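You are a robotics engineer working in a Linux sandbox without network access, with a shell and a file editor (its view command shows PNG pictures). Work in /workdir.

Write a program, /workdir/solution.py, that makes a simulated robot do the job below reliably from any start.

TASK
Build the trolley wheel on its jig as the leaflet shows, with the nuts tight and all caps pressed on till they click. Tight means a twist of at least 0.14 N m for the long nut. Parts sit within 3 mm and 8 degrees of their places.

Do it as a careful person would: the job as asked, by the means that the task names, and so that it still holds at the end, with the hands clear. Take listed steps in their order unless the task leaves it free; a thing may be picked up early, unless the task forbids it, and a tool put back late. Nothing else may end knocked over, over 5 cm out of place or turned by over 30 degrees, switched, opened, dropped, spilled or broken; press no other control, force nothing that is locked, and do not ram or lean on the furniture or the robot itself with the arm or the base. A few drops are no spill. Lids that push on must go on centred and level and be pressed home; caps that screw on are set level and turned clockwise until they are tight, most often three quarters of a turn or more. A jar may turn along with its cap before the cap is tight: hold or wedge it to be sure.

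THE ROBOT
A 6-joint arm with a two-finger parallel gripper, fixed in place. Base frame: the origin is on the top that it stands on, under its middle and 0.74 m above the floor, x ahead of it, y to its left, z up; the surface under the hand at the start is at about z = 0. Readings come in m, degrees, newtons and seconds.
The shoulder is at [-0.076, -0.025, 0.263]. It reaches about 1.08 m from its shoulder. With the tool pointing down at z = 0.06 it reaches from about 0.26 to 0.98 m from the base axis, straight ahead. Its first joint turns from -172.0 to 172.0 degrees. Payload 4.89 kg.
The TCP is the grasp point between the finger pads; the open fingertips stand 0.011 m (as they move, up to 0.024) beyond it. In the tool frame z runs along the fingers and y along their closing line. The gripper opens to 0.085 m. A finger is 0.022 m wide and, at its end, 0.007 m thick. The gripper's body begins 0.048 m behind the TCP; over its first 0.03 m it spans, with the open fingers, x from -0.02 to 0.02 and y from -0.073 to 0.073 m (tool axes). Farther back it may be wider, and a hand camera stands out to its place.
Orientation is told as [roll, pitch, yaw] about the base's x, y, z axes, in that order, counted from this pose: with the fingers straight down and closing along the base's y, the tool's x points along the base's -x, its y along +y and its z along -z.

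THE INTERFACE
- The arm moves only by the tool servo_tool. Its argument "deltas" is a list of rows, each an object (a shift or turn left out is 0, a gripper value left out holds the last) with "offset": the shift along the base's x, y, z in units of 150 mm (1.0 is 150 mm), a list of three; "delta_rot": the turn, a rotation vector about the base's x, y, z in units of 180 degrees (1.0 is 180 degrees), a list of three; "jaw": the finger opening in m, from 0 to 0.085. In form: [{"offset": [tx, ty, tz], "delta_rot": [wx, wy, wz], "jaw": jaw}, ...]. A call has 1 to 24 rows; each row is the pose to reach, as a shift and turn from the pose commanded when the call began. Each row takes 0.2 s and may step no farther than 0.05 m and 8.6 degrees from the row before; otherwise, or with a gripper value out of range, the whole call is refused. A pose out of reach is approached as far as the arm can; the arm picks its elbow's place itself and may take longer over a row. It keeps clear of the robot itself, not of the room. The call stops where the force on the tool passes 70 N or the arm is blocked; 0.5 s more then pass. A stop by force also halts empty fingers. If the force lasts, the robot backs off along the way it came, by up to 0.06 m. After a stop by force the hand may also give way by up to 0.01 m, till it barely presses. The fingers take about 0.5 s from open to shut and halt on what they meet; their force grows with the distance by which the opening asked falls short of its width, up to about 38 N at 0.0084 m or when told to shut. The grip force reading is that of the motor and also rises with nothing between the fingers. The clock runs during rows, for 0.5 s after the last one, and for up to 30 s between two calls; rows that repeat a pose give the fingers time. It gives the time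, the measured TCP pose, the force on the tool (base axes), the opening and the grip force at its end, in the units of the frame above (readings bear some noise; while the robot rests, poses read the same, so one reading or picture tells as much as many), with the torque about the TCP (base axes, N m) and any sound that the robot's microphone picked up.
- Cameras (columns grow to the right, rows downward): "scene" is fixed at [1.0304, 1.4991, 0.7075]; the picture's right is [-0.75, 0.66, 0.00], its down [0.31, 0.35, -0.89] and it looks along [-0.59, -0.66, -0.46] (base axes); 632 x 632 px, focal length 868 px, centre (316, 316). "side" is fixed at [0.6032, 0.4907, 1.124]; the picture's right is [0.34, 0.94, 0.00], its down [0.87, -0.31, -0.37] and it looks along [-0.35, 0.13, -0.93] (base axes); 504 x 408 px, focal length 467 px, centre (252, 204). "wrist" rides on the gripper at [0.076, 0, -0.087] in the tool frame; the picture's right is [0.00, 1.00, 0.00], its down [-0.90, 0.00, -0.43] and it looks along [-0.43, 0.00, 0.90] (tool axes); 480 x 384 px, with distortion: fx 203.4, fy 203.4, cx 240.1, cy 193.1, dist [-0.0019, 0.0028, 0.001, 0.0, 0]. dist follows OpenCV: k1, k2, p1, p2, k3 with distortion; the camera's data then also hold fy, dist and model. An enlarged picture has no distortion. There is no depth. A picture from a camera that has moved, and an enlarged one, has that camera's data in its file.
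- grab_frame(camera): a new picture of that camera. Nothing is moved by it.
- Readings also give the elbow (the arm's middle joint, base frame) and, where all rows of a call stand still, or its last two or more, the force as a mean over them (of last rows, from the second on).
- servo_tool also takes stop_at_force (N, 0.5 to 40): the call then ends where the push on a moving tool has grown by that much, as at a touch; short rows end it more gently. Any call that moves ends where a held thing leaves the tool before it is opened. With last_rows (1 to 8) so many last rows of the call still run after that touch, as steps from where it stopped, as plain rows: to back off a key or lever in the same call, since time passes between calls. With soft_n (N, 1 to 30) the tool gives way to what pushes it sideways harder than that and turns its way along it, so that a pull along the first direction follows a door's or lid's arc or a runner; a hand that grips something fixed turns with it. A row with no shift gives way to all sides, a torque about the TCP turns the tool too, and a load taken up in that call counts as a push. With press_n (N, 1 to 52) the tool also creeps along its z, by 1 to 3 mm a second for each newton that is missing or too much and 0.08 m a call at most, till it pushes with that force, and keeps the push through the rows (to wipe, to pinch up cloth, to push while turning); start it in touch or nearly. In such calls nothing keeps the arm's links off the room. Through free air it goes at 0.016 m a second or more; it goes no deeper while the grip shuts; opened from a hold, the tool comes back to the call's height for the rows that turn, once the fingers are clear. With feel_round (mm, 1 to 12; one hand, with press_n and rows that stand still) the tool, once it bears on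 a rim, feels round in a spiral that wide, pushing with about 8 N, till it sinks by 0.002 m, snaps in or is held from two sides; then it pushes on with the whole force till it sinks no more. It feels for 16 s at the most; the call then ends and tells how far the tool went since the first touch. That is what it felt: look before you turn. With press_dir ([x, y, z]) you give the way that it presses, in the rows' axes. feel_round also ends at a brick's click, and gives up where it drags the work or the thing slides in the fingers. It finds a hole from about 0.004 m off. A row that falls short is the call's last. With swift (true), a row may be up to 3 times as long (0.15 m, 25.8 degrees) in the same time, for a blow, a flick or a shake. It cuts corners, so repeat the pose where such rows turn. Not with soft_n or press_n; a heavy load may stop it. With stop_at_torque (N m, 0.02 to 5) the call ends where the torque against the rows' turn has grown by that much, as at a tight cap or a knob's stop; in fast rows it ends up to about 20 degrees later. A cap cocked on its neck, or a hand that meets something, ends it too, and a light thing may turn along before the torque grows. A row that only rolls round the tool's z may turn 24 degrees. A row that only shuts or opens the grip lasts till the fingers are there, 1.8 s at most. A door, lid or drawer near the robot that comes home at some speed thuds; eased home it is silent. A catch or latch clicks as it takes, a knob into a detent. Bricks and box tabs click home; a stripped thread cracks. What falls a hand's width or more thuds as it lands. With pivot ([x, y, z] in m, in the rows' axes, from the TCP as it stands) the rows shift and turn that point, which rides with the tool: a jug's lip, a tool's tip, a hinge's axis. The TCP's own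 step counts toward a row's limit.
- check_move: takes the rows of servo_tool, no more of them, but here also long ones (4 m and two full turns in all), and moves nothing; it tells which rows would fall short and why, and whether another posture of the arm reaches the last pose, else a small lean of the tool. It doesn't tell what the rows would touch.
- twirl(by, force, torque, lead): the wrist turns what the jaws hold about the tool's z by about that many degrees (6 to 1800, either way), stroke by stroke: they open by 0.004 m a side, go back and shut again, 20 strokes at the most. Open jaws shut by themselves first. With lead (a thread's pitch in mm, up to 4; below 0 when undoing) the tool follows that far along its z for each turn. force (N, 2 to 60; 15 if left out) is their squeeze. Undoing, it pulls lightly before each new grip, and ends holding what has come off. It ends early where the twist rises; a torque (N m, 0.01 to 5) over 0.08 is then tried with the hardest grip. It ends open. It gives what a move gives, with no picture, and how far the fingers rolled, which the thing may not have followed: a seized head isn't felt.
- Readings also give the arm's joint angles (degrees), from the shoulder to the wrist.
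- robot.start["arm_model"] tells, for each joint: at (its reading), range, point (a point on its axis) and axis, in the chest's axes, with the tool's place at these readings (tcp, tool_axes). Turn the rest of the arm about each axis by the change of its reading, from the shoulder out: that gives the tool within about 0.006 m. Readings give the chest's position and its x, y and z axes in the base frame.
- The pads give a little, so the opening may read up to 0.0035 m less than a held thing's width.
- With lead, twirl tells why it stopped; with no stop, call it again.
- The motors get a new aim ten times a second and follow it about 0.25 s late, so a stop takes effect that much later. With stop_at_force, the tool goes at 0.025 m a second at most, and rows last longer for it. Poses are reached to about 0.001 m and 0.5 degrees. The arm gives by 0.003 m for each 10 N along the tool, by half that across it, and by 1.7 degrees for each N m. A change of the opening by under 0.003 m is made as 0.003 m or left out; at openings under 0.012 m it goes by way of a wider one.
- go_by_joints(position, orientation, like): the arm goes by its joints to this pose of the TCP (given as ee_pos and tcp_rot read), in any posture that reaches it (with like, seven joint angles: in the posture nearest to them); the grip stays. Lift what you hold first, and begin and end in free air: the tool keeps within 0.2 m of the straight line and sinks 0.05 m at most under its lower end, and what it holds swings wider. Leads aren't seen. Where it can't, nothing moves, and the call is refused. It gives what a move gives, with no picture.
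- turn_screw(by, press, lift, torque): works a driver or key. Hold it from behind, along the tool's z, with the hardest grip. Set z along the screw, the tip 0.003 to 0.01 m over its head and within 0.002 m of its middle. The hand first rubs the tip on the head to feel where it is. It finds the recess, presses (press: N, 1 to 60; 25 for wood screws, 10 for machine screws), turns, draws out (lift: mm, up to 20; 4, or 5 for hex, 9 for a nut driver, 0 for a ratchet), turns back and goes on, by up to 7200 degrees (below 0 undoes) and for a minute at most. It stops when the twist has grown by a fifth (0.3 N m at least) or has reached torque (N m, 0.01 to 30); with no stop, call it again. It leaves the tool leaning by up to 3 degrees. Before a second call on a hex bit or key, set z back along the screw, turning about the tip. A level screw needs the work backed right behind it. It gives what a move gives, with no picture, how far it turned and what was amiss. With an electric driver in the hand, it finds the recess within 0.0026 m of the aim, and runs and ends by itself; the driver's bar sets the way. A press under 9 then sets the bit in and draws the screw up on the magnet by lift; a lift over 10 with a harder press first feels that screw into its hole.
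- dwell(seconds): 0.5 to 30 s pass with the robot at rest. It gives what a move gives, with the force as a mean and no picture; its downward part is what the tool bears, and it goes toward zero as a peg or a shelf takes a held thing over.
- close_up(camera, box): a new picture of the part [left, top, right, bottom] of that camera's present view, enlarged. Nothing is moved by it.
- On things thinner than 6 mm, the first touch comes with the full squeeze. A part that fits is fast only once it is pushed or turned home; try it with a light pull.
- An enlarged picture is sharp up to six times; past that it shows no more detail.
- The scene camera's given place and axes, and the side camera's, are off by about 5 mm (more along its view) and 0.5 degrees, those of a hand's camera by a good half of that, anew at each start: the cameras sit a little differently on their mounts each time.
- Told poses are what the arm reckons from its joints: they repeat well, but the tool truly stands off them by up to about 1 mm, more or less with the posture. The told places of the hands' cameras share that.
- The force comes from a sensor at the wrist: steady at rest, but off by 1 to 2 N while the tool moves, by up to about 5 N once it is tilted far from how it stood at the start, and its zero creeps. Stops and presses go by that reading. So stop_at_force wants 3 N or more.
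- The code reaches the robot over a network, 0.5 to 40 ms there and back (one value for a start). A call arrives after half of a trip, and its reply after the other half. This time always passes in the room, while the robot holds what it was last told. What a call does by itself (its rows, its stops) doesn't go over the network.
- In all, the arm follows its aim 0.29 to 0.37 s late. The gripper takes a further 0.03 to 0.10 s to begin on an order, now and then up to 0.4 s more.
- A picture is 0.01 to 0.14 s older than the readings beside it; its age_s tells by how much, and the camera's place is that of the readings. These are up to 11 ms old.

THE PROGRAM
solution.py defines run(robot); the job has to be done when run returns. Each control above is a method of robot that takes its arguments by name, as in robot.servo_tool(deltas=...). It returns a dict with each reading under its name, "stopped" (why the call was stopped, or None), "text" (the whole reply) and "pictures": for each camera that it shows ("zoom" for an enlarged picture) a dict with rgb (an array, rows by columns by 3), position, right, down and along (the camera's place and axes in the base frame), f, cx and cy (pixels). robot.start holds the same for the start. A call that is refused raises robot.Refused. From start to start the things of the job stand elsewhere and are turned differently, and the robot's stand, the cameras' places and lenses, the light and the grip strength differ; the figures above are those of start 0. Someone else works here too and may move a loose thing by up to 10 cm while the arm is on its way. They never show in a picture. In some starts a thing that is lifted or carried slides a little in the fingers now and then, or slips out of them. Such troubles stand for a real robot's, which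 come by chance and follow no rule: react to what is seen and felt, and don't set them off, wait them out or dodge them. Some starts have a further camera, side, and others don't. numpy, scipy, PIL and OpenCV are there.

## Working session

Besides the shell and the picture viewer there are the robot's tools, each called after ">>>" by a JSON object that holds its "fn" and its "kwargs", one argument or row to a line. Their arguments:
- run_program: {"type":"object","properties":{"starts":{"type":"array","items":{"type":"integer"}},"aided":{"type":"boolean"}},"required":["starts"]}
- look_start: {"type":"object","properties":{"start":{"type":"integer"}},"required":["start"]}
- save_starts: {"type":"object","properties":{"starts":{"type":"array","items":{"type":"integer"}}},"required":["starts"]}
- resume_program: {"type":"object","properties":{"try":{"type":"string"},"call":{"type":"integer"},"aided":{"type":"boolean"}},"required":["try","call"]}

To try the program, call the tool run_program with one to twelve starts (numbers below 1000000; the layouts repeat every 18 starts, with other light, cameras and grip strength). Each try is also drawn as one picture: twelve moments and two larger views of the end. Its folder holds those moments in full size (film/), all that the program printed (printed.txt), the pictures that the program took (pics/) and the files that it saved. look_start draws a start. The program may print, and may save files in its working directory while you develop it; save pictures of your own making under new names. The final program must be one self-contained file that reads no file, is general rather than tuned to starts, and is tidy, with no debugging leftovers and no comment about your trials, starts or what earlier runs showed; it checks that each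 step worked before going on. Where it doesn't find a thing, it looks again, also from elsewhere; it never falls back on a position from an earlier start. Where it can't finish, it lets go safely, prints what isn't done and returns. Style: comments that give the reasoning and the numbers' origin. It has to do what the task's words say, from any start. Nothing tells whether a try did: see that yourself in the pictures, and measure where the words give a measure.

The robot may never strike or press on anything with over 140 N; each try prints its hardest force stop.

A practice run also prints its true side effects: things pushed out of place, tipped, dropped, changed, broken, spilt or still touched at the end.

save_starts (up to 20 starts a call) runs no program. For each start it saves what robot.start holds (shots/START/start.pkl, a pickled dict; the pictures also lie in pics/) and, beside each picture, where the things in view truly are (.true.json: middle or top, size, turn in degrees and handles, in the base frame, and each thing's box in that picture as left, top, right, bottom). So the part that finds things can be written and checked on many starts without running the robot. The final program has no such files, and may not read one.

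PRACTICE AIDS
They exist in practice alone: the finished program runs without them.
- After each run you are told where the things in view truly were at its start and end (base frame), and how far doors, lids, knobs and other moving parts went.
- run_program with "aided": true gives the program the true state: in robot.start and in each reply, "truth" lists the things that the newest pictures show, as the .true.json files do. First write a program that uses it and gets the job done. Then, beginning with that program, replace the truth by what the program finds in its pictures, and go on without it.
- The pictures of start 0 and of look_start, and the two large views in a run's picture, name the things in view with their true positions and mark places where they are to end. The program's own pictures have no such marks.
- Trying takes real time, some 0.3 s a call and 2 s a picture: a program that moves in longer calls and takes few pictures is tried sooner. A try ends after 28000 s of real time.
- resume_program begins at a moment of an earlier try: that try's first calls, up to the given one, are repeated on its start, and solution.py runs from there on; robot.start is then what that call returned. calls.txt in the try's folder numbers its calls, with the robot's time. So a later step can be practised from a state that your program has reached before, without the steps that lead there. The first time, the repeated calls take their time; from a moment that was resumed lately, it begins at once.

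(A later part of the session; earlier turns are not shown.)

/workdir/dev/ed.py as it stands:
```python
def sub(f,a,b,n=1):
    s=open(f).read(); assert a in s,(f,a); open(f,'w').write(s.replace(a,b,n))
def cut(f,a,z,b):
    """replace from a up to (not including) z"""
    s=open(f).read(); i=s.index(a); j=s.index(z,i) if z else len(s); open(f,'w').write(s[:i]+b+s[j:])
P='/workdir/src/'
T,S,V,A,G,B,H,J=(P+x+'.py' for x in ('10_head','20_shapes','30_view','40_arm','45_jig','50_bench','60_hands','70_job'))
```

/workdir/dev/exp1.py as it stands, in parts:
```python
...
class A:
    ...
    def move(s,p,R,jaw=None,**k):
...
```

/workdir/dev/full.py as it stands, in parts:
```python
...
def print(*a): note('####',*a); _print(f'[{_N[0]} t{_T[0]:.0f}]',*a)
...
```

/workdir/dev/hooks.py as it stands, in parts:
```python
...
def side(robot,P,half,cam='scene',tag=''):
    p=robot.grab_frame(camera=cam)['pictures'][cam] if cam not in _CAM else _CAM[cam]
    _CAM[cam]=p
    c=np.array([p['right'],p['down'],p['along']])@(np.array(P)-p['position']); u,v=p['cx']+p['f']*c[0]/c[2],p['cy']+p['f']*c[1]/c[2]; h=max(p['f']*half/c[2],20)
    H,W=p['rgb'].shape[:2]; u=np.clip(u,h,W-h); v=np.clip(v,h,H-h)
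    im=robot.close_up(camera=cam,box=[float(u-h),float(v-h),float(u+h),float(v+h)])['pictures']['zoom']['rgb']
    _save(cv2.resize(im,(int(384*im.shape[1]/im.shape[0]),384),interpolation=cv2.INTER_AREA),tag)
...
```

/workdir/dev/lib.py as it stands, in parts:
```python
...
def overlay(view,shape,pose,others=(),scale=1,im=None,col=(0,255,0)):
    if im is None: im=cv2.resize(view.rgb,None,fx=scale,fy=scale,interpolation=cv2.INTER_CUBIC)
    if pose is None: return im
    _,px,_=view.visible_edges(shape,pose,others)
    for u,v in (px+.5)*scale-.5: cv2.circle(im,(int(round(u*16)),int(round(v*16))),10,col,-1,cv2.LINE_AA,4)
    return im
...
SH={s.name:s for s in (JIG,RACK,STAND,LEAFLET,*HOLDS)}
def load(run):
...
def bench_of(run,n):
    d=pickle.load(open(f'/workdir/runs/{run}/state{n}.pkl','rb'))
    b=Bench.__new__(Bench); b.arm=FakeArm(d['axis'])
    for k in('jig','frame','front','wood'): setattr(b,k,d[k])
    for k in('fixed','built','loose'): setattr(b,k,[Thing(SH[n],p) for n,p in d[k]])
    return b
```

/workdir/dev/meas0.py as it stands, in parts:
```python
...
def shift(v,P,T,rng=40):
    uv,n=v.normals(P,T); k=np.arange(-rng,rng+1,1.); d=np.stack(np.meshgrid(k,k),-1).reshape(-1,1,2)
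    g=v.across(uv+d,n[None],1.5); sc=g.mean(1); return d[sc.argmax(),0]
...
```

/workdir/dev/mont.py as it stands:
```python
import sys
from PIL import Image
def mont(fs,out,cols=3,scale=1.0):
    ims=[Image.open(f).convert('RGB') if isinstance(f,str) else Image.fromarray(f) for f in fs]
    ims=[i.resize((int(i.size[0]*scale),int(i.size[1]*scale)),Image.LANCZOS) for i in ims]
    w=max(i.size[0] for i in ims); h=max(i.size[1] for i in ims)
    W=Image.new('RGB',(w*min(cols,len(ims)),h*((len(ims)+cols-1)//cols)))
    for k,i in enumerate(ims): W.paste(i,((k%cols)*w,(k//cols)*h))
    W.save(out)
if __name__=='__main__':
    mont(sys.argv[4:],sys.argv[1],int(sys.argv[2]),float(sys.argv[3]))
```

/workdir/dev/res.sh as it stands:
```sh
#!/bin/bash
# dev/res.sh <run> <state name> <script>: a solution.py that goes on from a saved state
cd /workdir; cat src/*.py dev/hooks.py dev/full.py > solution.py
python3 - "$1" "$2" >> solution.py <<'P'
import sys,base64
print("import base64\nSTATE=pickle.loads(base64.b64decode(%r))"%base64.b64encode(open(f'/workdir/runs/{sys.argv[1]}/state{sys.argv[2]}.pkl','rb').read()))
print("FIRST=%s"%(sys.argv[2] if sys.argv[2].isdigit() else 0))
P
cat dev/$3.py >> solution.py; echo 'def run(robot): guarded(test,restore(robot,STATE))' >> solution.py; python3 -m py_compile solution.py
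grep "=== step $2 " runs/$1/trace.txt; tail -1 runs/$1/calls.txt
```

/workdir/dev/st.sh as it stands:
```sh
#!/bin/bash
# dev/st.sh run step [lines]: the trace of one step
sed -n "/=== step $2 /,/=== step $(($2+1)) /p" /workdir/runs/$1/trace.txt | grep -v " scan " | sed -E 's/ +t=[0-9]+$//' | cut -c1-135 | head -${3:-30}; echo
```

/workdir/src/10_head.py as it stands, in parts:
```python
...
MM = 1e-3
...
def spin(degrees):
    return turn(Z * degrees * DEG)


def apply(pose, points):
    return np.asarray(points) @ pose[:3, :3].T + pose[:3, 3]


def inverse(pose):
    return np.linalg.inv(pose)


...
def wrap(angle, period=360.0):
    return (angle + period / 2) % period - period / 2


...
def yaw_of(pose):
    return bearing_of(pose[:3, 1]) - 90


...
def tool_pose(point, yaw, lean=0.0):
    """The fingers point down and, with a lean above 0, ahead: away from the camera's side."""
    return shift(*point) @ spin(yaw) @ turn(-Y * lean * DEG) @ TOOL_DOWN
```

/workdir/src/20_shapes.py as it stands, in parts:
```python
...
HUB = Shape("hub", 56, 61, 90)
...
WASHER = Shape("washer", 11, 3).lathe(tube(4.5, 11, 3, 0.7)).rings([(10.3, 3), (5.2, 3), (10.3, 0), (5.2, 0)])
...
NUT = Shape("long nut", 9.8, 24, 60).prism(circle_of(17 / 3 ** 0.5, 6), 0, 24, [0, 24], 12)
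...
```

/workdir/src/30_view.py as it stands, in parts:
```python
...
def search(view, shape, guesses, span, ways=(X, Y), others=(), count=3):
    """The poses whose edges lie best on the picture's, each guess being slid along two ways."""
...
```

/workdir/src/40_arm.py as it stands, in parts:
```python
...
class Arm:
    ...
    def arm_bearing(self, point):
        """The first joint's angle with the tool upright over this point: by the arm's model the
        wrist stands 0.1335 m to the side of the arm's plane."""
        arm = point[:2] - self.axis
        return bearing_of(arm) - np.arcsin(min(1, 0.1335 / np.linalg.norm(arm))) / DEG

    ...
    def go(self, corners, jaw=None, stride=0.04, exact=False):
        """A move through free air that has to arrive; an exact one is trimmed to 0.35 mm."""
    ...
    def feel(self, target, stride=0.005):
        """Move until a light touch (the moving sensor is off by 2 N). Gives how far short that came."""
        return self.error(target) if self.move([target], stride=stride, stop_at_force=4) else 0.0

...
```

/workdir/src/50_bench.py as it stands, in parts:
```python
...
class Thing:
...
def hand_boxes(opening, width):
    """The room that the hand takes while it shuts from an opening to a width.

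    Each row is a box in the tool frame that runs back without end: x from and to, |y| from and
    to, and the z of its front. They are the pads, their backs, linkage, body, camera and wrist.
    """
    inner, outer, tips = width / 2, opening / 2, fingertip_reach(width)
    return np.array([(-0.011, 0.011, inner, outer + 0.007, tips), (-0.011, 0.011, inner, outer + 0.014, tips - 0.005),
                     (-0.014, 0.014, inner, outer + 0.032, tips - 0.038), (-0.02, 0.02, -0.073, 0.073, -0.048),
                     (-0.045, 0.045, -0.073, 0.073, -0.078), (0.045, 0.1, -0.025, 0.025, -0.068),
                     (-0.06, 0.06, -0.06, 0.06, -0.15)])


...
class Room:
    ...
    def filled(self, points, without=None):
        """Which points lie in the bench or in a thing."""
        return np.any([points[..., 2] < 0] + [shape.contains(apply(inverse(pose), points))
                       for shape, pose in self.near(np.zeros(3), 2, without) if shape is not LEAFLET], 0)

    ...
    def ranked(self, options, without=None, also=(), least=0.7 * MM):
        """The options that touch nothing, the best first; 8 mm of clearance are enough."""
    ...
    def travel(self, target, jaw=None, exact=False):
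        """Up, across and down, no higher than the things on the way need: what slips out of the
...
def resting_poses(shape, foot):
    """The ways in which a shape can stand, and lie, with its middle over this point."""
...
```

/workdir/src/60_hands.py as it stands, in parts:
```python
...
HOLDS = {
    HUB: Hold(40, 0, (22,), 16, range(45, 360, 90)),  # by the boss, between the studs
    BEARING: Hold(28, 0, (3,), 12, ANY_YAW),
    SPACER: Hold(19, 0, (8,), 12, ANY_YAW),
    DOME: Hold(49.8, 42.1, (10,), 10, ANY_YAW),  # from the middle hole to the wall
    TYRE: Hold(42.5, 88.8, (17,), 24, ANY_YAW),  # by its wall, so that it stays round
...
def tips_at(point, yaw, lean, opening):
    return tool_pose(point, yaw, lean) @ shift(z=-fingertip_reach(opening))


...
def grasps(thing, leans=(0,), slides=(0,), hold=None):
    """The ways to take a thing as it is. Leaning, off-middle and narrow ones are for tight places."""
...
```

View /workdir/tmp/a.png

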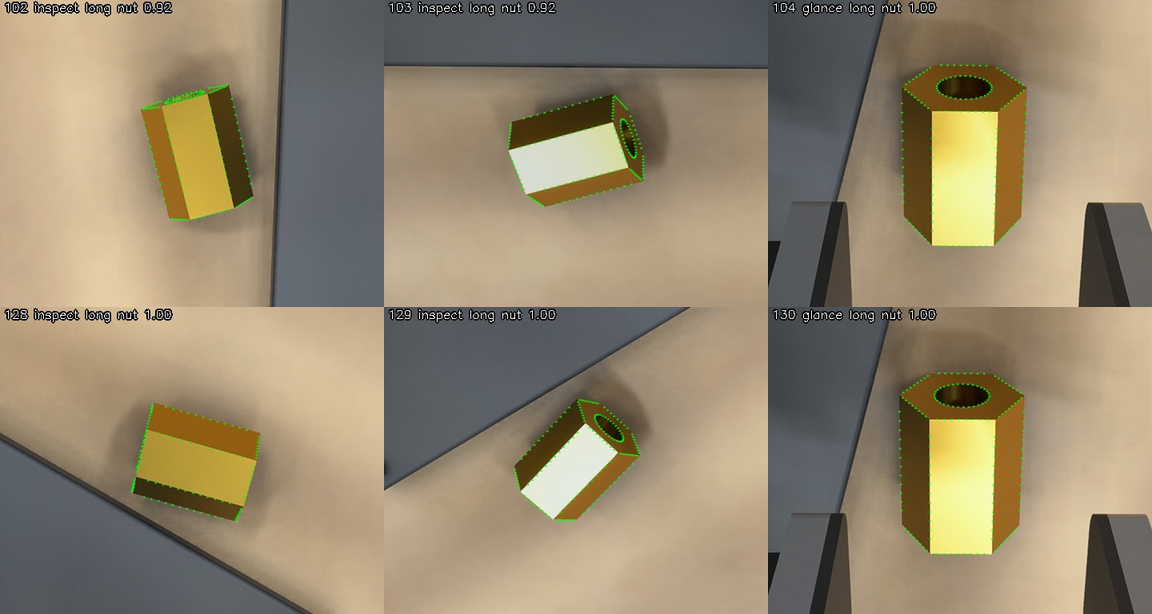

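```bash
cd /workdir; cat > dev/ftest.py <<'E'
def test(job):
    b,arm,h=job.bench,job.arm,job.hands; c=b.jig[:3,3]; yaw=yaw_of(b.jig); yaw=arm.arm_bearing(c)+wrap(yaw-arm.arm_bearing(c),90)
    F=shift(*c)@spin(yaw); W=0.022
    def at(x,y,z): return tips_at(apply(F,[x*MM,y*MM,z*MM]),yaw,0,W)
    b.travel(at(0,-40,130),W)
    for x in (0,9,13):
        out=[]
        for d in (1,3,5,7,10,14,18,24,30,34):
            arm.go([at(x,-38,90.5-d)],exact=True); f0=arm.force
            arm.feel(at(x,-18,90.5-d),stride=0.001)
            arm.move([arm.pose@shift(y=0.0008)]*3)
            p=apply(inverse(F),arm.tips)*1e3
            out.append((d,round(-p[1]-6-arm.opening*500,1),round(float(np.linalg.norm(arm.force-f0)),1)))
            arm.go([at(x,-38,90.5-d)])
        print(x,out); arm.go([at(x,-38,100)])
    for yw in (0,90):
        b.travel(tool_pose([0.3,0.6,0.2],138.5-90+yw-90),W); side(arm.robot,arm.tips+Z*0.025,0.045)
E
dev/res.sh 042_start32 0 ftest
```

```text
=== step 0 hub clock 35 call 30
1369 2520.3 s servo_tool
```

>>> {"fn": "resume_program", "kwargs": {
  "try": "042_start32",
  "call": 30
}}

```text
start 32: the program ran to its end; ended at 367 s after 207 calls; force stops 0; side effects: none; picture: runs/045_start32/film.png
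truly, at the start (base frame, m): 
truly, at the end (base frame, m): 
[0 t136] 0 [(1, np.float64(0.4), 2.4), (3, np.float64(0.5), 2.4), (5, np.float64(2.9), 3.4), (7, np.float64(6.8), 3.6), (10, np.float64(9.7), 3.3), (14, np.float64(13.1), 3.8), (18, np.float64(13.1), 2.9), (24, np.float64(13.5), 3.4), (30, np.float64(13.4), 3.2), (34, np.float64(14.1), 3.5)]
[0 t237] 9 [(1, np.float64(0.9), 2.2), (3, np.float64(1.8), 2.7), (5, np.float64(5.9), 3.7), (7, np.float64(5.9), 3.7), (10, np.float64(11.9), 3.1), (14, np.float64(12.0), 3.4), (18, np.float64(12.4), 3.4), (24, np.float64(12.6), 3.5), (30, np.float64(12.7), 3.9), (34, np.float64(13.2), 4.1)]
[0 t357] 13 [(1, np.float64(0.3), 2.8), (3, np.float64(1.8), 2.7), (5, np.float64(1.6), 3.3), (7, np.float64(1.7), 3.5), (10, np.float64(3.7), 3.5), (14, np.float64(4.7), 3.5), (18, np.float64(5.4), 3.5), (24, np.float64(5.6), 2.9), (30, np.float64(5.5), 2.7), (34, np.float64(6.2), 3.9)]
[2 t367] finished
```

```bash
cd /workdir; python3 dev/mont.py tmp/a.png 2 1.4 runs/045_start32/v00[01].jpg
```

```text
(no output)
```

View /workdir/tmp/a.png

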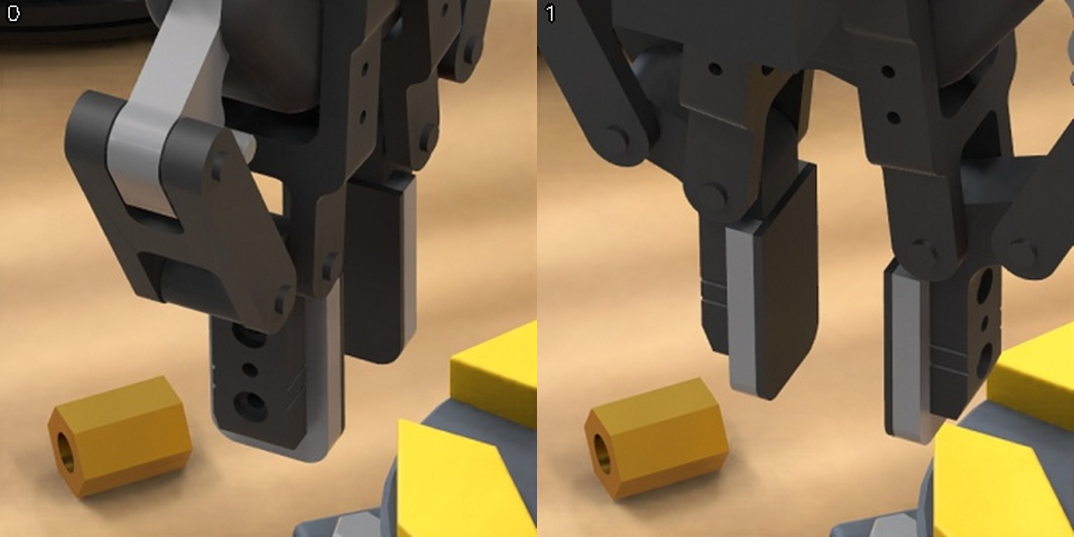

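```bash
cd /workdir/dev; python3 - <<'E'
from ed import *
sub(G,"(-0.011, 0.011, inner, outer + 0.014, tips - 0.005),","(-0.0075, 0.0075, inner, outer + 0.0135, tips - 0.005),")
E
cat > t.py <<'E'
from lib import *
import time
from multiprocessing import Pool
rng=np.random.default_rng(0)
def case(a):
    shape,step,fam,seed=a; shape=SH[shape]; rng=np.random.default_rng(seed)
    b=bench_of('042_start32',step+rng.integers(4)); b.loose=[]
    while True:
        r,t=np.sqrt(rng.uniform(28**2,55**2))*MM,rng.uniform(0,6.28)
        foot=b.jig[:3,3]+[r*np.cos(t),r*np.sin(t),0.0692]
        P=resting_poses(shape,foot)[fam]; th=Thing(shape,P[rng.integers(len(P))])
        if not b.filled(th.skin+Z*0.0005).any(): break
    hold=HOLDS[shape]; hold=hold._replace(levels=(*hold.levels,hold.levels[0]+shape.height/MM/4))
    out=[]
    for sp in (hold.spread,6):
        o=next(b.ranked(grasps(th,(0,-30,25,-50),(0,-4,4,-8,8),hold._replace(spread=sp)),th),None); out.append(o is not None)
    return out
with Pool(8) as p:
  for c in (('washer',7,0),('long nut',11,0),('long nut',11,1),('stud cap',15,0),('stud cap',15,1)):
    t=time.time(); R=np.array(p.map(case,[(*c,s) for s in range(48)])); print(c,R.mean(0),time.time()-t)
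E
nproc; python3 t.py
```

```text
2
('washer', 7, 0) [0.    0.062] 73.56817317008972
('long nut', 11, 0) [1. 1.] 7.573808431625366
('long nut', 11, 1) [0. 0.] 47.403854846954346
('stud cap', 15, 0) [0. 0.] 86.61204314231873
('stud cap', 15, 1) [0. 0.] 55.4281542301178Traceback (most recent call last):
  File "<stdin>", line 2, in <module>
  File "/workdir/dev/ed.py", line 2, in sub
    s=open(f).read(); assert a in s,(f,a); open(f,'w').write(s.replace(a,b,n))
                             ^^^^^^
AssertionError: ('/workdir/src/45_jig.py', '(-0.011, 0.011, inner, outer + 0.014, tips - 0.005),')
```

```bash
cd /workdir/dev; python3 - <<'E'
from ed import *
sub(B,"(-0.011, 0.011, inner, outer + 0.014, tips - 0.005),","(-0.0075, 0.0075, inner, outer + 0.0135, tips - 0.005),")
E
sed -i 's/Pool(8)/Pool(2)/; s/range(48)/range(24)/; s/for sp in (hold.spread,6)/for sp in (6,)/' t.py; python3 t.py
cat > slips.py <<'E'
import glob,re,sys,numpy as np
for f in sorted(glob.glob('/workdir/runs/%s*/moves.txt'%sys.argv[1])):
    M=[l for l in open(f) if ' servo' in l]; T=open(f.replace('moves','trace')).read()
    P=open(f.replace('moves','printed')).read()
    for m in re.finditer(r'\[(\d+) t(\d+)\] Trying again: the (.*) slipped',P):
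        k=[i for i,l in enumerate(M) if l.startswith('[%s] '%m[1]) and 'left t' in l]
        if not k: continue
        k=k[0]; g=max(i for i in range(k+1) if 'n=1 [] jaw=0' in M[i])
        t=lambda l:float(l.split()[1]); p=lambda l:np.array(eval(re.search(r'p=(\[.*?\])',l)[1]))
        print(f.split('/')[3],m[3],'dt %.1f'%(t(M[k])-t(M[g])),'calls',k-g,'dist %.0f'%np.linalg.norm((p(M[k])-p(M[g]))[:2]),p(M[k]))
E
python3 slips.py 038; python3 slips.py 042 | grep -v "start25\|washer"
```

```text
('washer', 7, 0) [0.167] 15.766184091567993
('long nut', 11, 0) [1.] 1.6225621700286865
('long nut', 11, 1) [0.083] 10.665382623672485
('stud cap', 15, 0) [0.167] 16.137548208236694
('stud cap', 15, 1) [0.042] 11.378298282623291
038_start14 long nut dt 5.5 calls 2 dist 63 [313.2 408.2 126. ]
038_start14 long nut dt 3.4 calls 2 dist 1 [299.5 290.7  58.2]
038_start14 long nut dt 3.8 calls 2 dist 59 [167.3 734.5  72.3]
038_start14 hub cap dt 1.3 calls 1 dist 0 [ 80.  841.6  57.4]
038_start16 tyre dt 1.3 calls 1 dist 1 [132.9 350.   67.3]
038_start3 upper rim half dt 1.8 calls 1 dist 30 [294.  727.5  47.1]
038_start3 long nut dt 5.4 calls 2 dist 53 [337.5 325.1  76. ]
038_start3 long nut dt 5.5 calls 2 dist 69 [341.7 332.3  80.7]
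038_start3 hub cap dt 3.7 calls 2 dist 36 [ 78.  540.8 130.3]
038_start6 long nut dt 1.2 calls 1 dist 0 [161.3 599.   55.3]
038_start6 long nut dt 1.6 calls 1 dist 0 [251.  833.3  55.5]
038_start6 hub cap dt 4.8 calls 2 dist 170 [140.2 661.5 118.1]
038_start7 bearing dt 4.0 calls 2 dist 71 [284.8 547.7 136.9]
038_start9 long nut dt 1.2 calls 1 dist 0 [133.  611.   55.2]
042_start20 long nut dt 3.0 calls 2 dist 21 [ 577.3 -160.6   80.9]
042_start20 long nut dt 5.9 calls 2 dist 100 [612.4 -12.4 126.7]
042_start20 long nut dt 5.4 calls 2 dist 106 [644.7 -83.7 128.5]
042_start20 hub cap dt 3.7 calls 2 dist 45 [ 562.3 -243.9  129.7]
042_start20 hub cap dt 1.8 calls 1 dist 45 [ 601.8 -226.3   45.3]
042_start22 long nut dt 1.4 calls 1 dist 1 [107.6 550.1  55.5]
042_start31 lower rim half dt 4.4 calls 2 dist 78 [ 80.4 787.2 166.3]
```

```bash
cd /workdir; for s in 20 25; do grep -v " scan " runs/042_start$s/trace.txt | grep -B52 "wouldn't go on" | sed -E 's/ +t=[0-9]+$//' | cut -c1-125 | head -24; echo; done; python3 dev/mont.py tmp/a.png 3 0.8 runs/042_start20/v{299,301,302}.jpg runs/042_start25/v40{3,5,6}.jpg
```

```text
#### Trying again: the arm didn't get to [ 0.609 -0.029  0.095]: out of reach.
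   !! servo_tool stopped in row 3: the force on the tool passed its limit at 94 N (the readings are from after the stop); the
#### Trying again: the arm didn't get to [ 0.609 -0.026  0.114]: stopped in row 3: the force on the tool passed its limit at 
  [288] on long nut [468.6, -65.8, 77.8] yaw 63.7 tilt 0.8 m=0.39
   on: colour 0.00 depth 2.0 off 2.6
  [297] inspect long nut [596.1, -49.8, 8.5] yaw -210.4 tilt 90.0 m=0.87
  [299] glance long nut [596.6, -49.8, 7.9] yaw -210.5 tilt 90.0 m=1.00
   down [-0.5 -2.   0.9] cost 0.0
  [300] held long nut [620.4, -35.0, 35.5] yaw -194.7 tilt 89.6 m=0.97
   held d [ 0.4  0.5 -0. ] rot [ 0.2 -0.2 -0.1] w 19.6
  [301] held long nut [470.2, -68.5, 114.3] yaw -180.9 tilt 0.5 m=0.98
   held d [-0.1 -0.1 -0.6] rot [-0.1  0.5 -0. ] w 19.6
   insert long nut short 12.7 err [0. 0. 0.] [ 0.4  0.1 12.7] [ 4.  -3.  -1.2]
  [302] held long nut [470.0, -68.0, 113.8] yaw -180.8 tilt 0.3 m=0.98
   held d [ 0.1 -0.   0.2] rot [-0.3 -0.2  0.2] w 19.6
   insert long nut short 12.6 err [0. 0. 0.] [ 0.2 -0.1 12.6] [ 4.1 -3.  -1.4]
  [303] held long nut [470.5, -67.9, 113.9] yaw -180.6 tilt 0.4 m=0.99
   held d [ 0.   0.1 -0.2] rot [ 0.3  0.1 -0.1] w 19.6
   insert long nut short 12.6 err [0. 0. 0.] [-0.3 -0.1 12.6] [ 3.8 -2.7 -1.1]
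  [304] held long nut [471.1, -67.6, 114.0] yaw -180.6 tilt 0.4 m=0.99
   held d [0.1 0.2 0.1] rot [ 0.2 -0.1  0.2] w 19.6
   insert long nut short 12.8 err [0. 0. 0.] [-0.   0.1 12.8] [ 3.8 -2.5 -1. ]
  [305] held long nut [469.6, -66.8, 113.7] yaw -180.8 tilt 0.3 m=0.97
   held d [-0.  -0.6 -0.3] rot [-0.3  0.1  0.1] w 19.6

  [398] on long nut [169.6, 533.5, 72.2] yaw 81.3 tilt 0.1 m=0.92
   on: colour 0.81 depth 1.3 off 0.2
   twist [0.22 0.23 0.29] w 17.1
  [400] wheel hub [198.8, 500.7, 45.5] yaw 41.0 tilt 0.0 m=0.95
=== step 14 long nut clock 2509 call 1500
  [401] inspect long nut [115.8, 873.1, 8.5] yaw 10.9 tilt 90.0 m=0.92
  [403] glance long nut [116.0, 873.4, 8.3] yaw 11.0 tilt 90.0 m=1.00
   down [ 0.2  0.1 -0.3] cost 0.16172877028399701
  [404] held long nut [116.3, 873.0, 37.1] yaw -56.5 tilt 90.0 m=0.99
   held d [ 0.3 -0.  -0.6] rot [-0.2  0.  -0.1] w 19.6
  [405] held long nut [227.0, 467.8, 114.3] yaw -88.9 tilt 0.2 m=0.93
   held d [0.6 0.6 0.3] rot [-0.   0.2 -0.1] w 19.6
   insert long nut short 13.0 err [0. 0. 0.] [-0.2 -0.6 13. ] [ 0.1 -1.3 -1.1]
  [406] held long nut [227.9, 468.0, 114.1] yaw -89.4 tilt 0.3 m=0.95
   held d [-0.  -0.1  0.2] rot [-0.1 -0.  -0. ] w 19.6
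   insert long nut short 12.3 err [0. 0. 0.] [-0.3 -0.1 12.3] [ 0.6 -1.7 -1.6]
  [407] held long nut [228.1, 467.1, 113.2] yaw -89.0 tilt 0.3 m=0.98
   held d [-0.2 -0.3 -0.1] rot [0.1 0.1 0. ] w 19.6
   insert long nut short 12.6 err [0. 0. 0.] [ 0.7  0.1 12.5] [ 0.1 -1.2 -1. ]
  [408] held long nut [228.0, 468.1, 114.0] yaw -89.1 tilt 1.0 m=0.97
   held d [ 0.4  0.3 -0.1] rot [-0.1  0.9  0. ] w 19.6
   insert long nut short 12.4 err [0. 0. 0.] [-0.3  0.3 12.4] [ 0.3 -1.8 -1.8]
  [409] held long nut [228.3, 468.1, 113.9] yaw -89.1 tilt 0.4 m=0.97
   held d [-0.1 -0.   0.1] rot [-0.1 -0.   0. ] w 19.6
```

View /workdir/tmp/a.png

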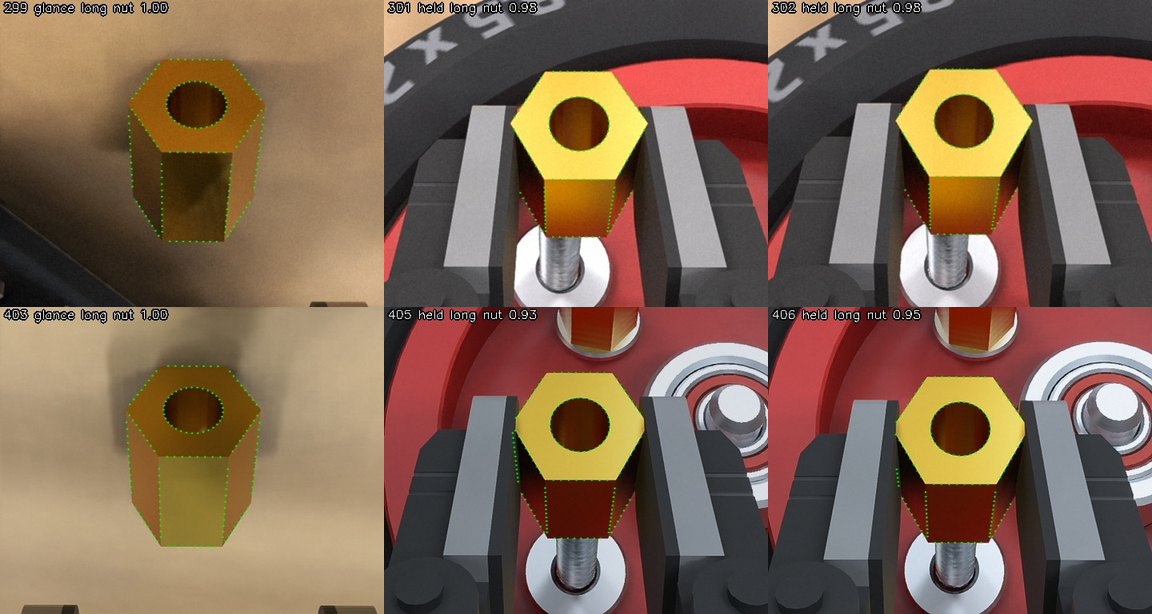

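```bash
cd /workdir; grep -v " scan " runs/042_start25/trace.txt | sed -n '/=== step 11/,/=== step 15/p' | grep "wheel hub\| on long\|insert\|===" | sed -E 's/ +t=[0-9]+$//' | cut -c1-105 | awk '!(/insert/ && ++n>4 && n<17)'; grep "^\[40[0-5]\]" runs/042_start25/moves.txt | cut -c1-170
```

```text
=== step 11 long nut clock 1682 call 1212
   insert long nut short 0.0 err [0. 0. 0.] [-0.  -0.1 -0.1] [ 1.1 -1.8 -0.6]
  [352] on long nut [229.9, 532.1, 80.1] yaw 88.5 tilt 0.2 m=0.94
  [354] wheel hub [199.0, 500.3, 45.5] yaw 45.3 tilt 0.0 m=0.88
  [355] on long nut [230.0, 531.8, 76.8] yaw 88.9 tilt 0.3 m=1.00
  [357] wheel hub [199.3, 500.6, 45.5] yaw 45.4 tilt 0.0 m=0.88
  [358] on long nut [230.1, 532.0, 74.8] yaw 88.9 tilt 0.3 m=0.99
  [360] wheel hub [199.1, 500.5, 45.5] yaw 45.9 tilt 0.0 m=0.90
  [361] on long nut [229.4, 532.1, 72.1] yaw 86.8 tilt 0.3 m=0.99
  [363] wheel hub [198.6, 500.5, 45.5] yaw 44.9 tilt 0.0 m=0.97
=== step 12 long nut clock 1968 call 1302
   insert long nut short 0.0 err [0. 0. 0.] [ 0.3 -0.   0.3] [ 1.  -2.  -1.1]
  [369] on long nut [167.6, 469.7, 79.4] yaw -269.8 tilt 0.3 m=0.93
  [371] wheel hub [199.1, 500.9, 45.5] yaw 44.7 tilt 0.0 m=0.90
  [372] on long nut [167.5, 470.0, 77.3] yaw -269.8 tilt 0.2 m=0.90
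  [374] wheel hub [199.2, 500.7, 45.5] yaw 44.8 tilt 0.0 m=0.94
  [375] on long nut [167.7, 469.7, 74.7] yaw 90.0 tilt 0.2 m=0.93
  [377] wheel hub [199.4, 501.2, 45.5] yaw 43.4 tilt 0.0 m=0.92
  [378] on long nut [167.0, 470.9, 72.3] yaw 81.8 tilt 0.3 m=0.99
  [380] wheel hub [199.3, 500.6, 45.5] yaw 41.0 tilt 0.0 m=0.94
=== step 13 long nut clock 2226 call 1395
   insert long nut short 0.0 err [0. 0. 0.] [ 0.2 -0.1 -0. ] [ 0.3 -1.9 -0.9]
  [386] on long nut [170.3, 533.9, 79.9] yaw 89.3 tilt 0.3 m=0.94
  [388] wheel hub [199.7, 500.9, 45.5] yaw 41.1 tilt 0.0 m=0.84
  [389] on long nut [170.4, 533.9, 77.1] yaw 89.2 tilt 0.2 m=0.94
  [391] wheel hub [199.2, 501.0, 45.5] yaw 41.3 tilt 0.0 m=0.83
  [392] on long nut [169.9, 534.0, 75.1] yaw 89.2 tilt 0.2 m=0.95
  [394] wheel hub [199.2, 500.7, 45.5] yaw 41.4 tilt 0.0 m=0.84
  [395] on long nut [169.8, 534.2, 71.9] yaw 89.7 tilt 0.3 m=0.93
  [397] wheel hub [199.3, 500.8, 45.5] yaw 42.2 tilt 0.0 m=0.94
  [398] on long nut [169.6, 533.5, 72.2] yaw 81.3 tilt 0.1 m=0.92
  [400] wheel hub [198.8, 500.7, 45.5] yaw 41.0 tilt 0.0 m=0.95
=== step 14 long nut clock 2509 call 1500
   insert long nut short 13.0 err [0. 0. 0.] [-0.2 -0.6 13. ] [ 0.1 -1.3 -1.1]
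   insert long nut short 12.9 err [0. 0. 0.] [-0.3 -0.2 12.9] [ 0.5 -1.5 -0.3]
  [420] on long nut [228.0, 467.8, 65.6] yaw 71.5 tilt 3.0 m=0.33
  [433] wheel hub [198.7, 500.9, 45.5] yaw 41.0 tilt 0.0 m=0.92
   insert long nut short 0.0 err [-0.2  0.2  0. ] [ 0.3 -0.1 -0.3] [ 0.5 -0.9 -0.6]
  [434] on long nut [227.6, 467.6, 80.0] yaw 72.2 tilt 0.1 m=0.95
  [436] wheel hub [198.9, 500.6, 45.5] yaw 40.9 tilt 0.0 m=0.85
  [437] on long nut [227.7, 467.5, 77.5] yaw 71.6 tilt 0.0 m=0.95
  [439] wheel hub [199.0, 500.8, 45.5] yaw 40.8 tilt 0.0 m=0.86
  [440] on long nut [227.7, 467.3, 74.1] yaw 72.2 tilt 0.1 m=0.92
  [442] wheel hub [199.0, 500.6, 45.5] yaw 40.7 tilt 0.0 m=0.88
  [443] on long nut [227.7, 467.2, 71.9] yaw 72.5 tilt 0.0 m=0.92
  [445] wheel hub [198.9, 500.6, 45.5] yaw 41.0 tilt 0.0 m=0.90
  [446] on long nut [227.8, 467.3, 71.8] yaw 65.2 tilt 0.1 m=0.98
  [448] wheel hub [199.1, 500.7, 45.5] yaw 40.4 tilt 0.0 m=0.95
  [449] on long nut [232.4, 529.4, 71.9] yaw 79.1 tilt 0.5 m=0.94
  [451] wheel hub [199.0, 500.6, 45.5] yaw 40.4 tilt 0.0 m=0.96
  [452] on long nut [165.5, 472.0, 73.3] yaw 78.7 tilt 0.5 m=0.96
  [454] wheel hub [198.7, 500.6, 45.5] yaw 40.3 tilt 0.0 m=0.97
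  [455] on long nut [170.6, 534.0, 72.1] yaw 76.6 tilt 0.2 m=0.91
  [457] wheel hub [198.9, 500.7, 45.5] yaw 40.3 tilt 0.0 m=0.86
  [458] on long nut [232.4, 529.1, 72.2] yaw 75.3 tilt 0.1 m=0.97
  [460] wheel hub [198.7, 500.6, 45.5] yaw 40.5 tilt 0.0 m=0.99
  [461] on long nut [229.7, 532.1, 72.4] yaw 80.1 tilt 0.2 m=0.75
  [463] wheel hub [198.7, 500.7, 45.5] yaw 45.2 tilt 0.0 m=0.93
=== step 15 stud cap clock 3110 call 1832
[400] 2495.8 #1488 servo n=24 [] jaw=0.027 p=[169.4, 532.9, 143.1] r=[0.0, 0.0, 81.5] F=[0.1, 0.2, 0.2] M=[0.0, 0.0, 0.01] w=0.0273 
[400] 2497.0 #1489 servo n=3 [] jaw=0.027 p=[170.1, 533.6, 142.8] r=[0.0, 0.0, 81.5] F=[0.0, 0.0, 0.3] M=[0.0, -0.01, 0.03] w=0.0276 
[400] 2498.2 #1490 servo n=3 [] jaw=0.027 p=[169.6, 533.5, 141.6] r=[0.0, 0.0, 81.0] F=[-0.4, 0.1, 0.2] M=[-0.01, -0.08, 0.01] w=0.0276 
[400] 2499.4 #1491 servo n=3 [] jaw=0.027 p=[169.4, 533.3, 142.8] r=[0.0, 0.0, 81.0] F=[-0.2, 0.2, 0.3] M=[-0.03, -0.04, 0.02] w=0.0276 
[400] 2500.6 #1492 servo n=3 [] jaw=0.027 p=[169.1, 533.2, 142.6] r=[0.0, 0.0, 81.5] F=[-0.3, -0.4, -0.2] M=[0.06, -0.05, 0.01] w=0.0276 
[400] 2502.6 #1493 servo n=7 ['stop_at_force'] jaw=None p=[169.5, 533.9, 112.6] r=[0.0, -0.1, 81.5] F=[-0.1, -0.1, 0.2] M=[0.02, -0.03, 0.01] w=0.0273 
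[400] 2503.8 #1494 servo n=1 [] jaw=0.0075000000000000015 p=[169.6, 533.9, 112.7] r=[0.0, 0.0, 81.4] F=[0.4, 0.0, 0.3] M=[-0.09, -0.06, -0.01] w=0.0168 
[400] 2504.8 #1495 servo n=2 [] jaw=None p=[169.8, 534.1, 112.7] r=[-0.1, 0.0, 79.7] F=[1.3, 0.7, 0.6] M=[-0.05, 0.0, 0.23] w=0.0171 
[400] 2505.8 #1496 servo n=2 [] jaw=None p=[170.0, 533.9, 112.6] r=[-0.1, -0.1, 77.9] F=[1.5, 0.2, 0.7] M=[0.1, 0.03, 0.24] w=0.0171 
[400] 2506.8 #1497 servo n=2 [] jaw=None p=[170.0, 533.8, 112.6] r=[-0.2, -0.2, 75.8] F=[2.8, 2.8, 0.6] M=[-0.11, -0.06, 0.3] w=0.0171 
[400] 2507.8 #1498 servo n=1 [] jaw=0.026099999999999998 p=[169.4, 533.4, 112.3] r=[-0.1, 0.0, 75.2] F=[-0.3, 0.3, 0.4] M=[-0.05, -0.05, 0.01] w=0.0262 
[400] 2508.9 #1499 servo n=3 [] jaw=None p=[170.2, 533.8, 147.5] r=[-0.1, 0.0, 75.2] F=[-0.1, 0.2, -0.8] M=[-0.02, -0.02, 0.01] w=0.0262 
[401] 2515.2 #1502 servo n=24 [] jaw=0.085 p=[179.1, 745.0, 148.2] r=[-0.2, 0.0, 3.0] F=[0.1, -0.4, -0.3] M=[0.05, 0.0, 0.01] w=0.0851 
[401] 2518.2 #1503 servo n=12 [] jaw=0.085 p=[183.5, 840.8, 148.6] r=[-0.1, -0.1, -29.8] F=[0.1, -0.3, -0.3] M=[0.05, -0.01, 0.0] w=0.0851 
[401] 2521.0 #1506 servo n=11 [] jaw=0.085 p=[87.5, 809.8, 148.2] r=[0.0, -0.1, -30.2] F=[0.4, 0.2, -0.2] M=[-0.02, 0.04, 0.0] w=0.0851 
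[403] 2527.2 #1509 servo n=24 [] jaw=0.0316 p=[115.6, 843.4, 79.3] r=[0.2, -25.4, 80.9] F=[0.7, 0.1, 0.3] M=[-0.02, 0.05, 0.08] w=0.0315 
[403] 2529.0 #1510 servo n=6 [] jaw=0.0316 p=[120.3, 849.6, 63.2] r=[0.1, -29.8, 101.0] F=[1.4, -0.4, 0.2] M=[0.04, 0.11, 0.14] w=0.0315 
[404] 2529.9 #1512 servo n=1 [] jaw=None p=[121.3, 850.2, 63.4] r=[0.1, -29.8, 101.0] F=[1.1, -0.2, -0.1] M=[0.04, 0.07, 0.12] w=0.0315 
[404] 2531.1 #1513 servo n=3 [] jaw=None p=[120.3, 849.6, 62.8] r=[0.2, -29.8, 101.0] F=[0.9, -0.2, 0.0] M=[0.05, 0.04, 0.11] w=0.0315 
[404] 2532.3 #1514 servo n=3 [] jaw=None p=[120.4, 849.6, 64.2] r=[0.0, -30.5, 101.1] F=[1.0, 0.2, -0.1] M=[0.02, 0.06, 0.12] w=0.0315 
[404] 2533.5 #1515 servo n=3 [] jaw=None p=[120.6, 849.8, 63.0] r=[-0.3, -30.1, 100.7] F=[1.1, 0.0, 0.2] M=[0.01, 0.08, 0.1] w=0.0315 
[404] 2535.7 #1516 servo n=8 ['stop_at_force'] jaw=None p=[120.8, 849.9, 26.9] r=[0.2, -29.7, 101.0] F=[0.5, -0.2, 0.3] M=[0.01, -0.01, 0.07] w=0.0315 
[404] 2536.7 #1517 servo n=1 [] jaw=0.010100000000000003 p=[120.8, 849.9, 27.0] r=[0.2, -29.7, 101.0] F=[0.6, -0.3, 0.7] M=[-0.01, 0.01, 0.1] w=0.0196 
[404] 2538.3 #1518 servo n=5 [] jaw=None p=[120.9, 850.0, 55.4] r=[0.2, -29.7, 101.0] F=[0.7, -0.1, -0.8] M=[0.05, 0.04, 0.08] w=0.0196 
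[405] 2543.8 #1521 servo n=24 [] jaw=None p=[181.1, 663.1, 108.5] r=[0.0, 14.1, 52.1] F=[-0.2, -0.2, -1.4] M=[0.0, -0.01, -0.01] w=0.0196 
[405] 2549.2 #1522 servo n=24 [] jaw=None p=[245.8, 467.6, 144.9] r=[-0.1, 60.2, 1.0] F=[0.7, -1.2, -1.4] M=[0.1, 0.11, -0.16] w=0.0196 
[405] 2550.0 #1523 servo n=1 [] jaw=None p=[245.9, 467.5, 137.4] r=[0.0, 60.2, 1.0] F=[1.0, -2.0, -1.0] M=[0.15, 0.08, -0.24] w=0.0196 
```

```bash
cd /workdir/dev; dev=1; ../dev/st.sh 042_start25 14 60 | grep "held long\|insert" | sed -n 2,29p | cut -c1-75 | paste - - | sed 's/err.*//'; cat > t.py <<'E'
from lib import *
L=load('042_start25'); b=bench_of('042_start25',14); ims=[]
for n in (405,407,409,413,415,417):
    e=L[n]; v=e['views'][0]; im=overlay(v,NUT,e['pose'])
    for t in b.built:
        if t.shape in (HUB,WASHER,NUT): im=overlay(v,t.shape,t.pose,[(NUT,e['pose'])],im=im,col=(0,0,255))
    cv2.imwrite(f'../tmp/o{n}.png',im[...,::-1])
E
python3 t.py; cd ..; python3 dev/mont.py tmp/a.png 3 0.9 tmp/o4{05,07,09,13,15,17}.png
```

```text
  [405] held long nut [227.0, 467.8, 114.3] yaw -88.9 tilt 0.2 m=0.93	   insert long nut short 13.0 
  [406] held long nut [227.9, 468.0, 114.1] yaw -89.4 tilt 0.3 m=0.95	   insert long nut short 12.3 
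  [407] held long nut [228.1, 467.1, 113.2] yaw -89.0 tilt 0.3 m=0.98	   insert long nut short 12.6 
  [408] held long nut [228.0, 468.1, 114.0] yaw -89.1 tilt 1.0 m=0.97	   insert long nut short 12.4 
  [409] held long nut [228.3, 468.1, 113.9] yaw -89.1 tilt 0.4 m=0.97	   insert long nut short 12.8 
  [410] held long nut [226.6, 467.0, 114.2] yaw -89.0 tilt 0.5 m=0.98	   insert long nut short 12.8 
  [411] held long nut [227.0, 466.6, 113.6] yaw -89.0 tilt 0.5 m=0.98	   insert long nut short 12.9 
  [412] held long nut [230.3, 468.2, 114.7] yaw -89.1 tilt 0.3 m=0.97	   insert long nut short 12.9 
  [413] held long nut [229.7, 469.6, 114.1] yaw -88.9 tilt 0.2 m=0.98	   insert long nut short 13.2 
  [414] held long nut [227.2, 469.5, 113.9] yaw -89.0 tilt 0.4 m=0.95	   insert long nut short 12.5 
  [415] held long nut [225.0, 468.7, 113.7] yaw -88.9 tilt 0.2 m=0.98	   insert long nut short 12.6 
  [416] held long nut [225.9, 467.5, 114.3] yaw -89.0 tilt 0.2 m=0.99	   insert long nut short 12.8 
  [417] held long nut [226.4, 465.2, 114.5] yaw -89.0 tilt 0.2 m=0.99	   insert long nut short 12.9 
  [418] held long nut [228.8, 466.1, 114.2] yaw -88.4 tilt 0.3 m=0.97	   insert long nut short 12.9 
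```

View /workdir/tmp/a.png

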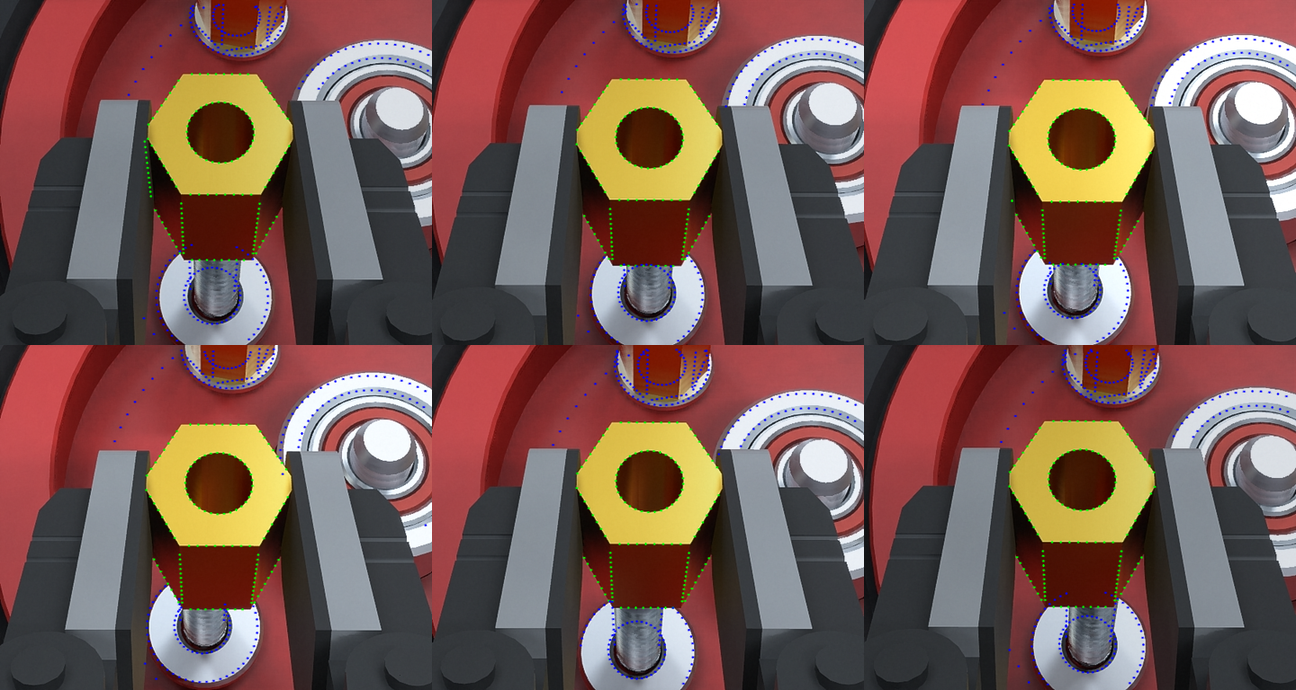

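```bash
cd /workdir; grep "^\[40[6-8]\]" runs/042_start25/moves.txt | cut -c1-190; grep "^\[386\]" runs/042_start25/moves.txt | cut -c1-170 | head -7; grep -h "insert long nut" runs/0{38,42}*/trace.txt | awk '{print int($5/2)*2}' | sort -n | uniq -c; for f in runs/0{38,42}*/trace.txt; do grep "insert long nut" $f | awk '{printf "%d ", $5} END {print ""}'; done
```

```text
[406] 2550.9 #1525 servo n=1 [] jaw=None p=[246.5, 466.9, 137.5] r=[-0.1, 60.2, 1.0] F=[0.6, -1.6, -1.3] M=[0.11, 0.08, -0.19] w=0.0196 
[406] 2552.1 #1526 servo n=3 [] jaw=None p=[247.2, 467.7, 137.2] r=[-0.1, 60.2, 1.0] F=[-0.3, -2.1, -1.5] M=[0.16, 0.06, -0.26] w=0.0196 
[406] 2553.3 #1527 servo n=3 [] jaw=None p=[246.0, 467.1, 136.6] r=[-0.8, 59.8, 0.4] F=[0.4, -1.7, -1.0] M=[0.14, 0.05, -0.21] w=0.0196 
[406] 2554.5 #1528 servo n=3 [] jaw=None p=[247.0, 467.7, 137.3] r=[-0.1, 60.2, 0.5] F=[0.2, -1.6, -1.5] M=[0.13, 0.08, -0.19] w=0.0196 
[406] 2555.7 #1529 servo n=3 [] jaw=None p=[246.6, 466.5, 136.9] r=[-0.8, 59.8, 0.4] F=[0.2, -2.5, -1.2] M=[0.18, 0.05, -0.3] w=0.0196 
[406] 2557.0 #1530 servo n=7 ['stop_at_force'] jaw=None p=[246.5, 466.6, 131.2] r=[-0.5, 59.9, 0.7] F=[0.1, -1.3, -1.1] M=[0.15, 0.11, -0.22] w=0.0196 stopped in row 4: the force on the tool
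[406] 2557.8 #1531 servo n=1 [] jaw=None p=[247.0, 467.7, 137.4] r=[0.2, 60.2, 0.8] F=[0.8, -2.3, -1.7] M=[0.18, 0.16, -0.3] w=0.0196 
[407] 2558.7 #1533 servo n=1 [] jaw=None p=[247.0, 467.7, 137.4] r=[0.3, 60.2, 0.9] F=[0.3, -2.1, -1.7] M=[0.16, 0.11, -0.26] w=0.0196 
[407] 2559.9 #1534 servo n=3 [] jaw=None p=[246.7, 467.5, 137.1] r=[-0.4, 59.9, 0.7] F=[0.5, -2.0, -1.4] M=[0.15, 0.1, -0.25] w=0.0196 
[407] 2561.1 #1535 servo n=3 [] jaw=None p=[246.9, 466.4, 137.8] r=[-0.4, 59.9, 0.2] F=[0.2, -1.8, -1.4] M=[0.14, 0.07, -0.22] w=0.0196 
[407] 2562.3 #1536 servo n=3 [] jaw=None p=[246.5, 468.1, 137.6] r=[-0.4, 59.8, 0.3] F=[0.2, -2.2, -1.6] M=[0.18, 0.11, -0.27] w=0.0196 
[407] 2563.5 #1537 servo n=3 [] jaw=None p=[247.0, 466.8, 137.3] r=[0.3, 60.2, 1.4] F=[0.7, -1.8, -1.3] M=[0.15, 0.1, -0.24] w=0.0196 
[407] 2564.9 #1538 servo n=7 ['stop_at_force'] jaw=None p=[246.6, 467.2, 130.6] r=[0.1, 60.2, 1.0] F=[0.6, -1.7, -1.6] M=[0.15, 0.16, -0.23] w=0.0196 stopped in row 5: the force on the tool 
[407] 2565.7 #1539 servo n=1 [] jaw=None p=[246.8, 467.3, 136.7] r=[-0.6, 59.8, 0.4] F=[0.7, -1.5, -1.9] M=[0.13, 0.18, -0.19] w=0.0196 
[408] 2566.6 #1541 servo n=1 [] jaw=None p=[248.2, 467.3, 137.5] r=[-0.7, 59.8, 0.4] F=[1.3, -1.7, -2.1] M=[0.13, 0.25, -0.23] w=0.0196 
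[408] 2567.8 #1542 servo n=3 [] jaw=None p=[248.2, 467.2, 137.1] r=[0.1, 60.2, 0.5] F=[0.1, -1.6, -1.5] M=[0.12, 0.08, -0.2] w=0.0196 
[408] 2569.0 #1543 servo n=3 [] jaw=None p=[247.6, 468.1, 137.9] r=[0.1, 60.2, 1.0] F=[0.4, -2.0, -1.2] M=[0.14, 0.07, -0.24] w=0.0196 
[408] 2570.2 #1544 servo n=3 [] jaw=None p=[248.1, 467.4, 137.8] r=[-0.6, 59.8, 0.4] F=[0.7, -1.5, -1.3] M=[0.12, 0.1, -0.2] w=0.0196 
[408] 2571.3 #1545 servo n=3 [] jaw=None p=[247.9, 467.4, 137.5] r=[-0.6, 59.8, 0.4] F=[0.2, -2.1, -1.5] M=[0.17, 0.09, -0.26] w=0.0196 
[408] 2572.8 #1546 servo n=7 ['stop_at_force'] jaw=None p=[248.6, 467.7, 131.0] r=[0.1, 60.1, 1.0] F=[0.1, -1.2, -1.0] M=[0.12, 0.05, -0.17] w=0.0196 stopped in row 5: the force on the tool 
[408] 2573.6 #1547 servo n=1 [] jaw=None p=[247.2, 467.9, 137.0] r=[0.1, 60.1, 1.0] F=[0.5, -1.7, -2.0] M=[0.14, 0.16, -0.22] w=0.0196 
[386] 2260.0 #1415 servo n=1 [] jaw=None p=[188.7, 533.6, 137.1] r=[-0.2, 60.0, 0.3] F=[0.5, -1.6, -1.7] M=[0.14, 0.14, -0.19] w=0.0196 
[386] 2261.2 #1416 servo n=3 [] jaw=None p=[189.0, 534.2, 138.0] r=[-0.2, 59.9, 0.3] F=[1.2, -1.6, -1.5] M=[0.13, 0.16, -0.2] w=0.0196 
[386] 2262.4 #1417 servo n=3 [] jaw=None p=[189.0, 534.1, 137.7] r=[0.5, 60.3, 1.0] F=[0.1, -1.9, -1.4] M=[0.16, 0.07, -0.23] w=0.0196 
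[386] 2264.4 #1418 servo n=7 ['stop_at_force'] jaw=None p=[189.2, 533.8, 118.5] r=[-0.2, 59.9, 0.3] F=[0.3, -1.9, -0.9] M=[0.16, 0.02, -0.23] w=0.0196 
[386] 2265.4 #1419 servo n=1 [] jaw=0.0276 p=[189.2, 533.8, 118.5] r=[-0.2, 59.9, 0.4] F=[0.4, -2.1, -0.7] M=[0.17, 0.07, -0.26] w=0.0276 
[386] 2266.6 #1420 servo n=3 [] jaw=None p=[188.9, 533.3, 153.7] r=[-0.3, 59.9, 0.3] F=[0.7, -1.7, -1.3] M=[0.14, 0.17, -0.23] w=0.0276 
[386] 2270.3 #1422 servo n=15 [] jaw=0.085 p=[219.7, 534.2, 185.1] r=[-0.1, 0.1, 0.3] F=[-0.4, -0.6, -0.7] M=[0.09, -0.07, -0.01] w=0.0851 
     80 0
      7 10
     33 12


0 0 0 0 
0 0 0 0 
0 0 0 0 
0 0 0 0 
0 0 0 0 
0 0 0 0 
12 12 12 12 0 0 0 0 

0 0 0 0 
0 0 0 0 
12 0 0 0 0 
0 0 0 0 
0 0 12 12 12 12 12 12 12 12 12 13 12 11 12 12 0 0 
0 0 11 0 0 

0 0 0 0 
0 0 0 13 12 12 12 12 12 12 12 13 12 12 12 12 12 0 
11 0 11 11 11 0 0 0 
0 12 0 0 0 
0 11 0 0 0 
0 0 0 0 
0 0 0 0 
```

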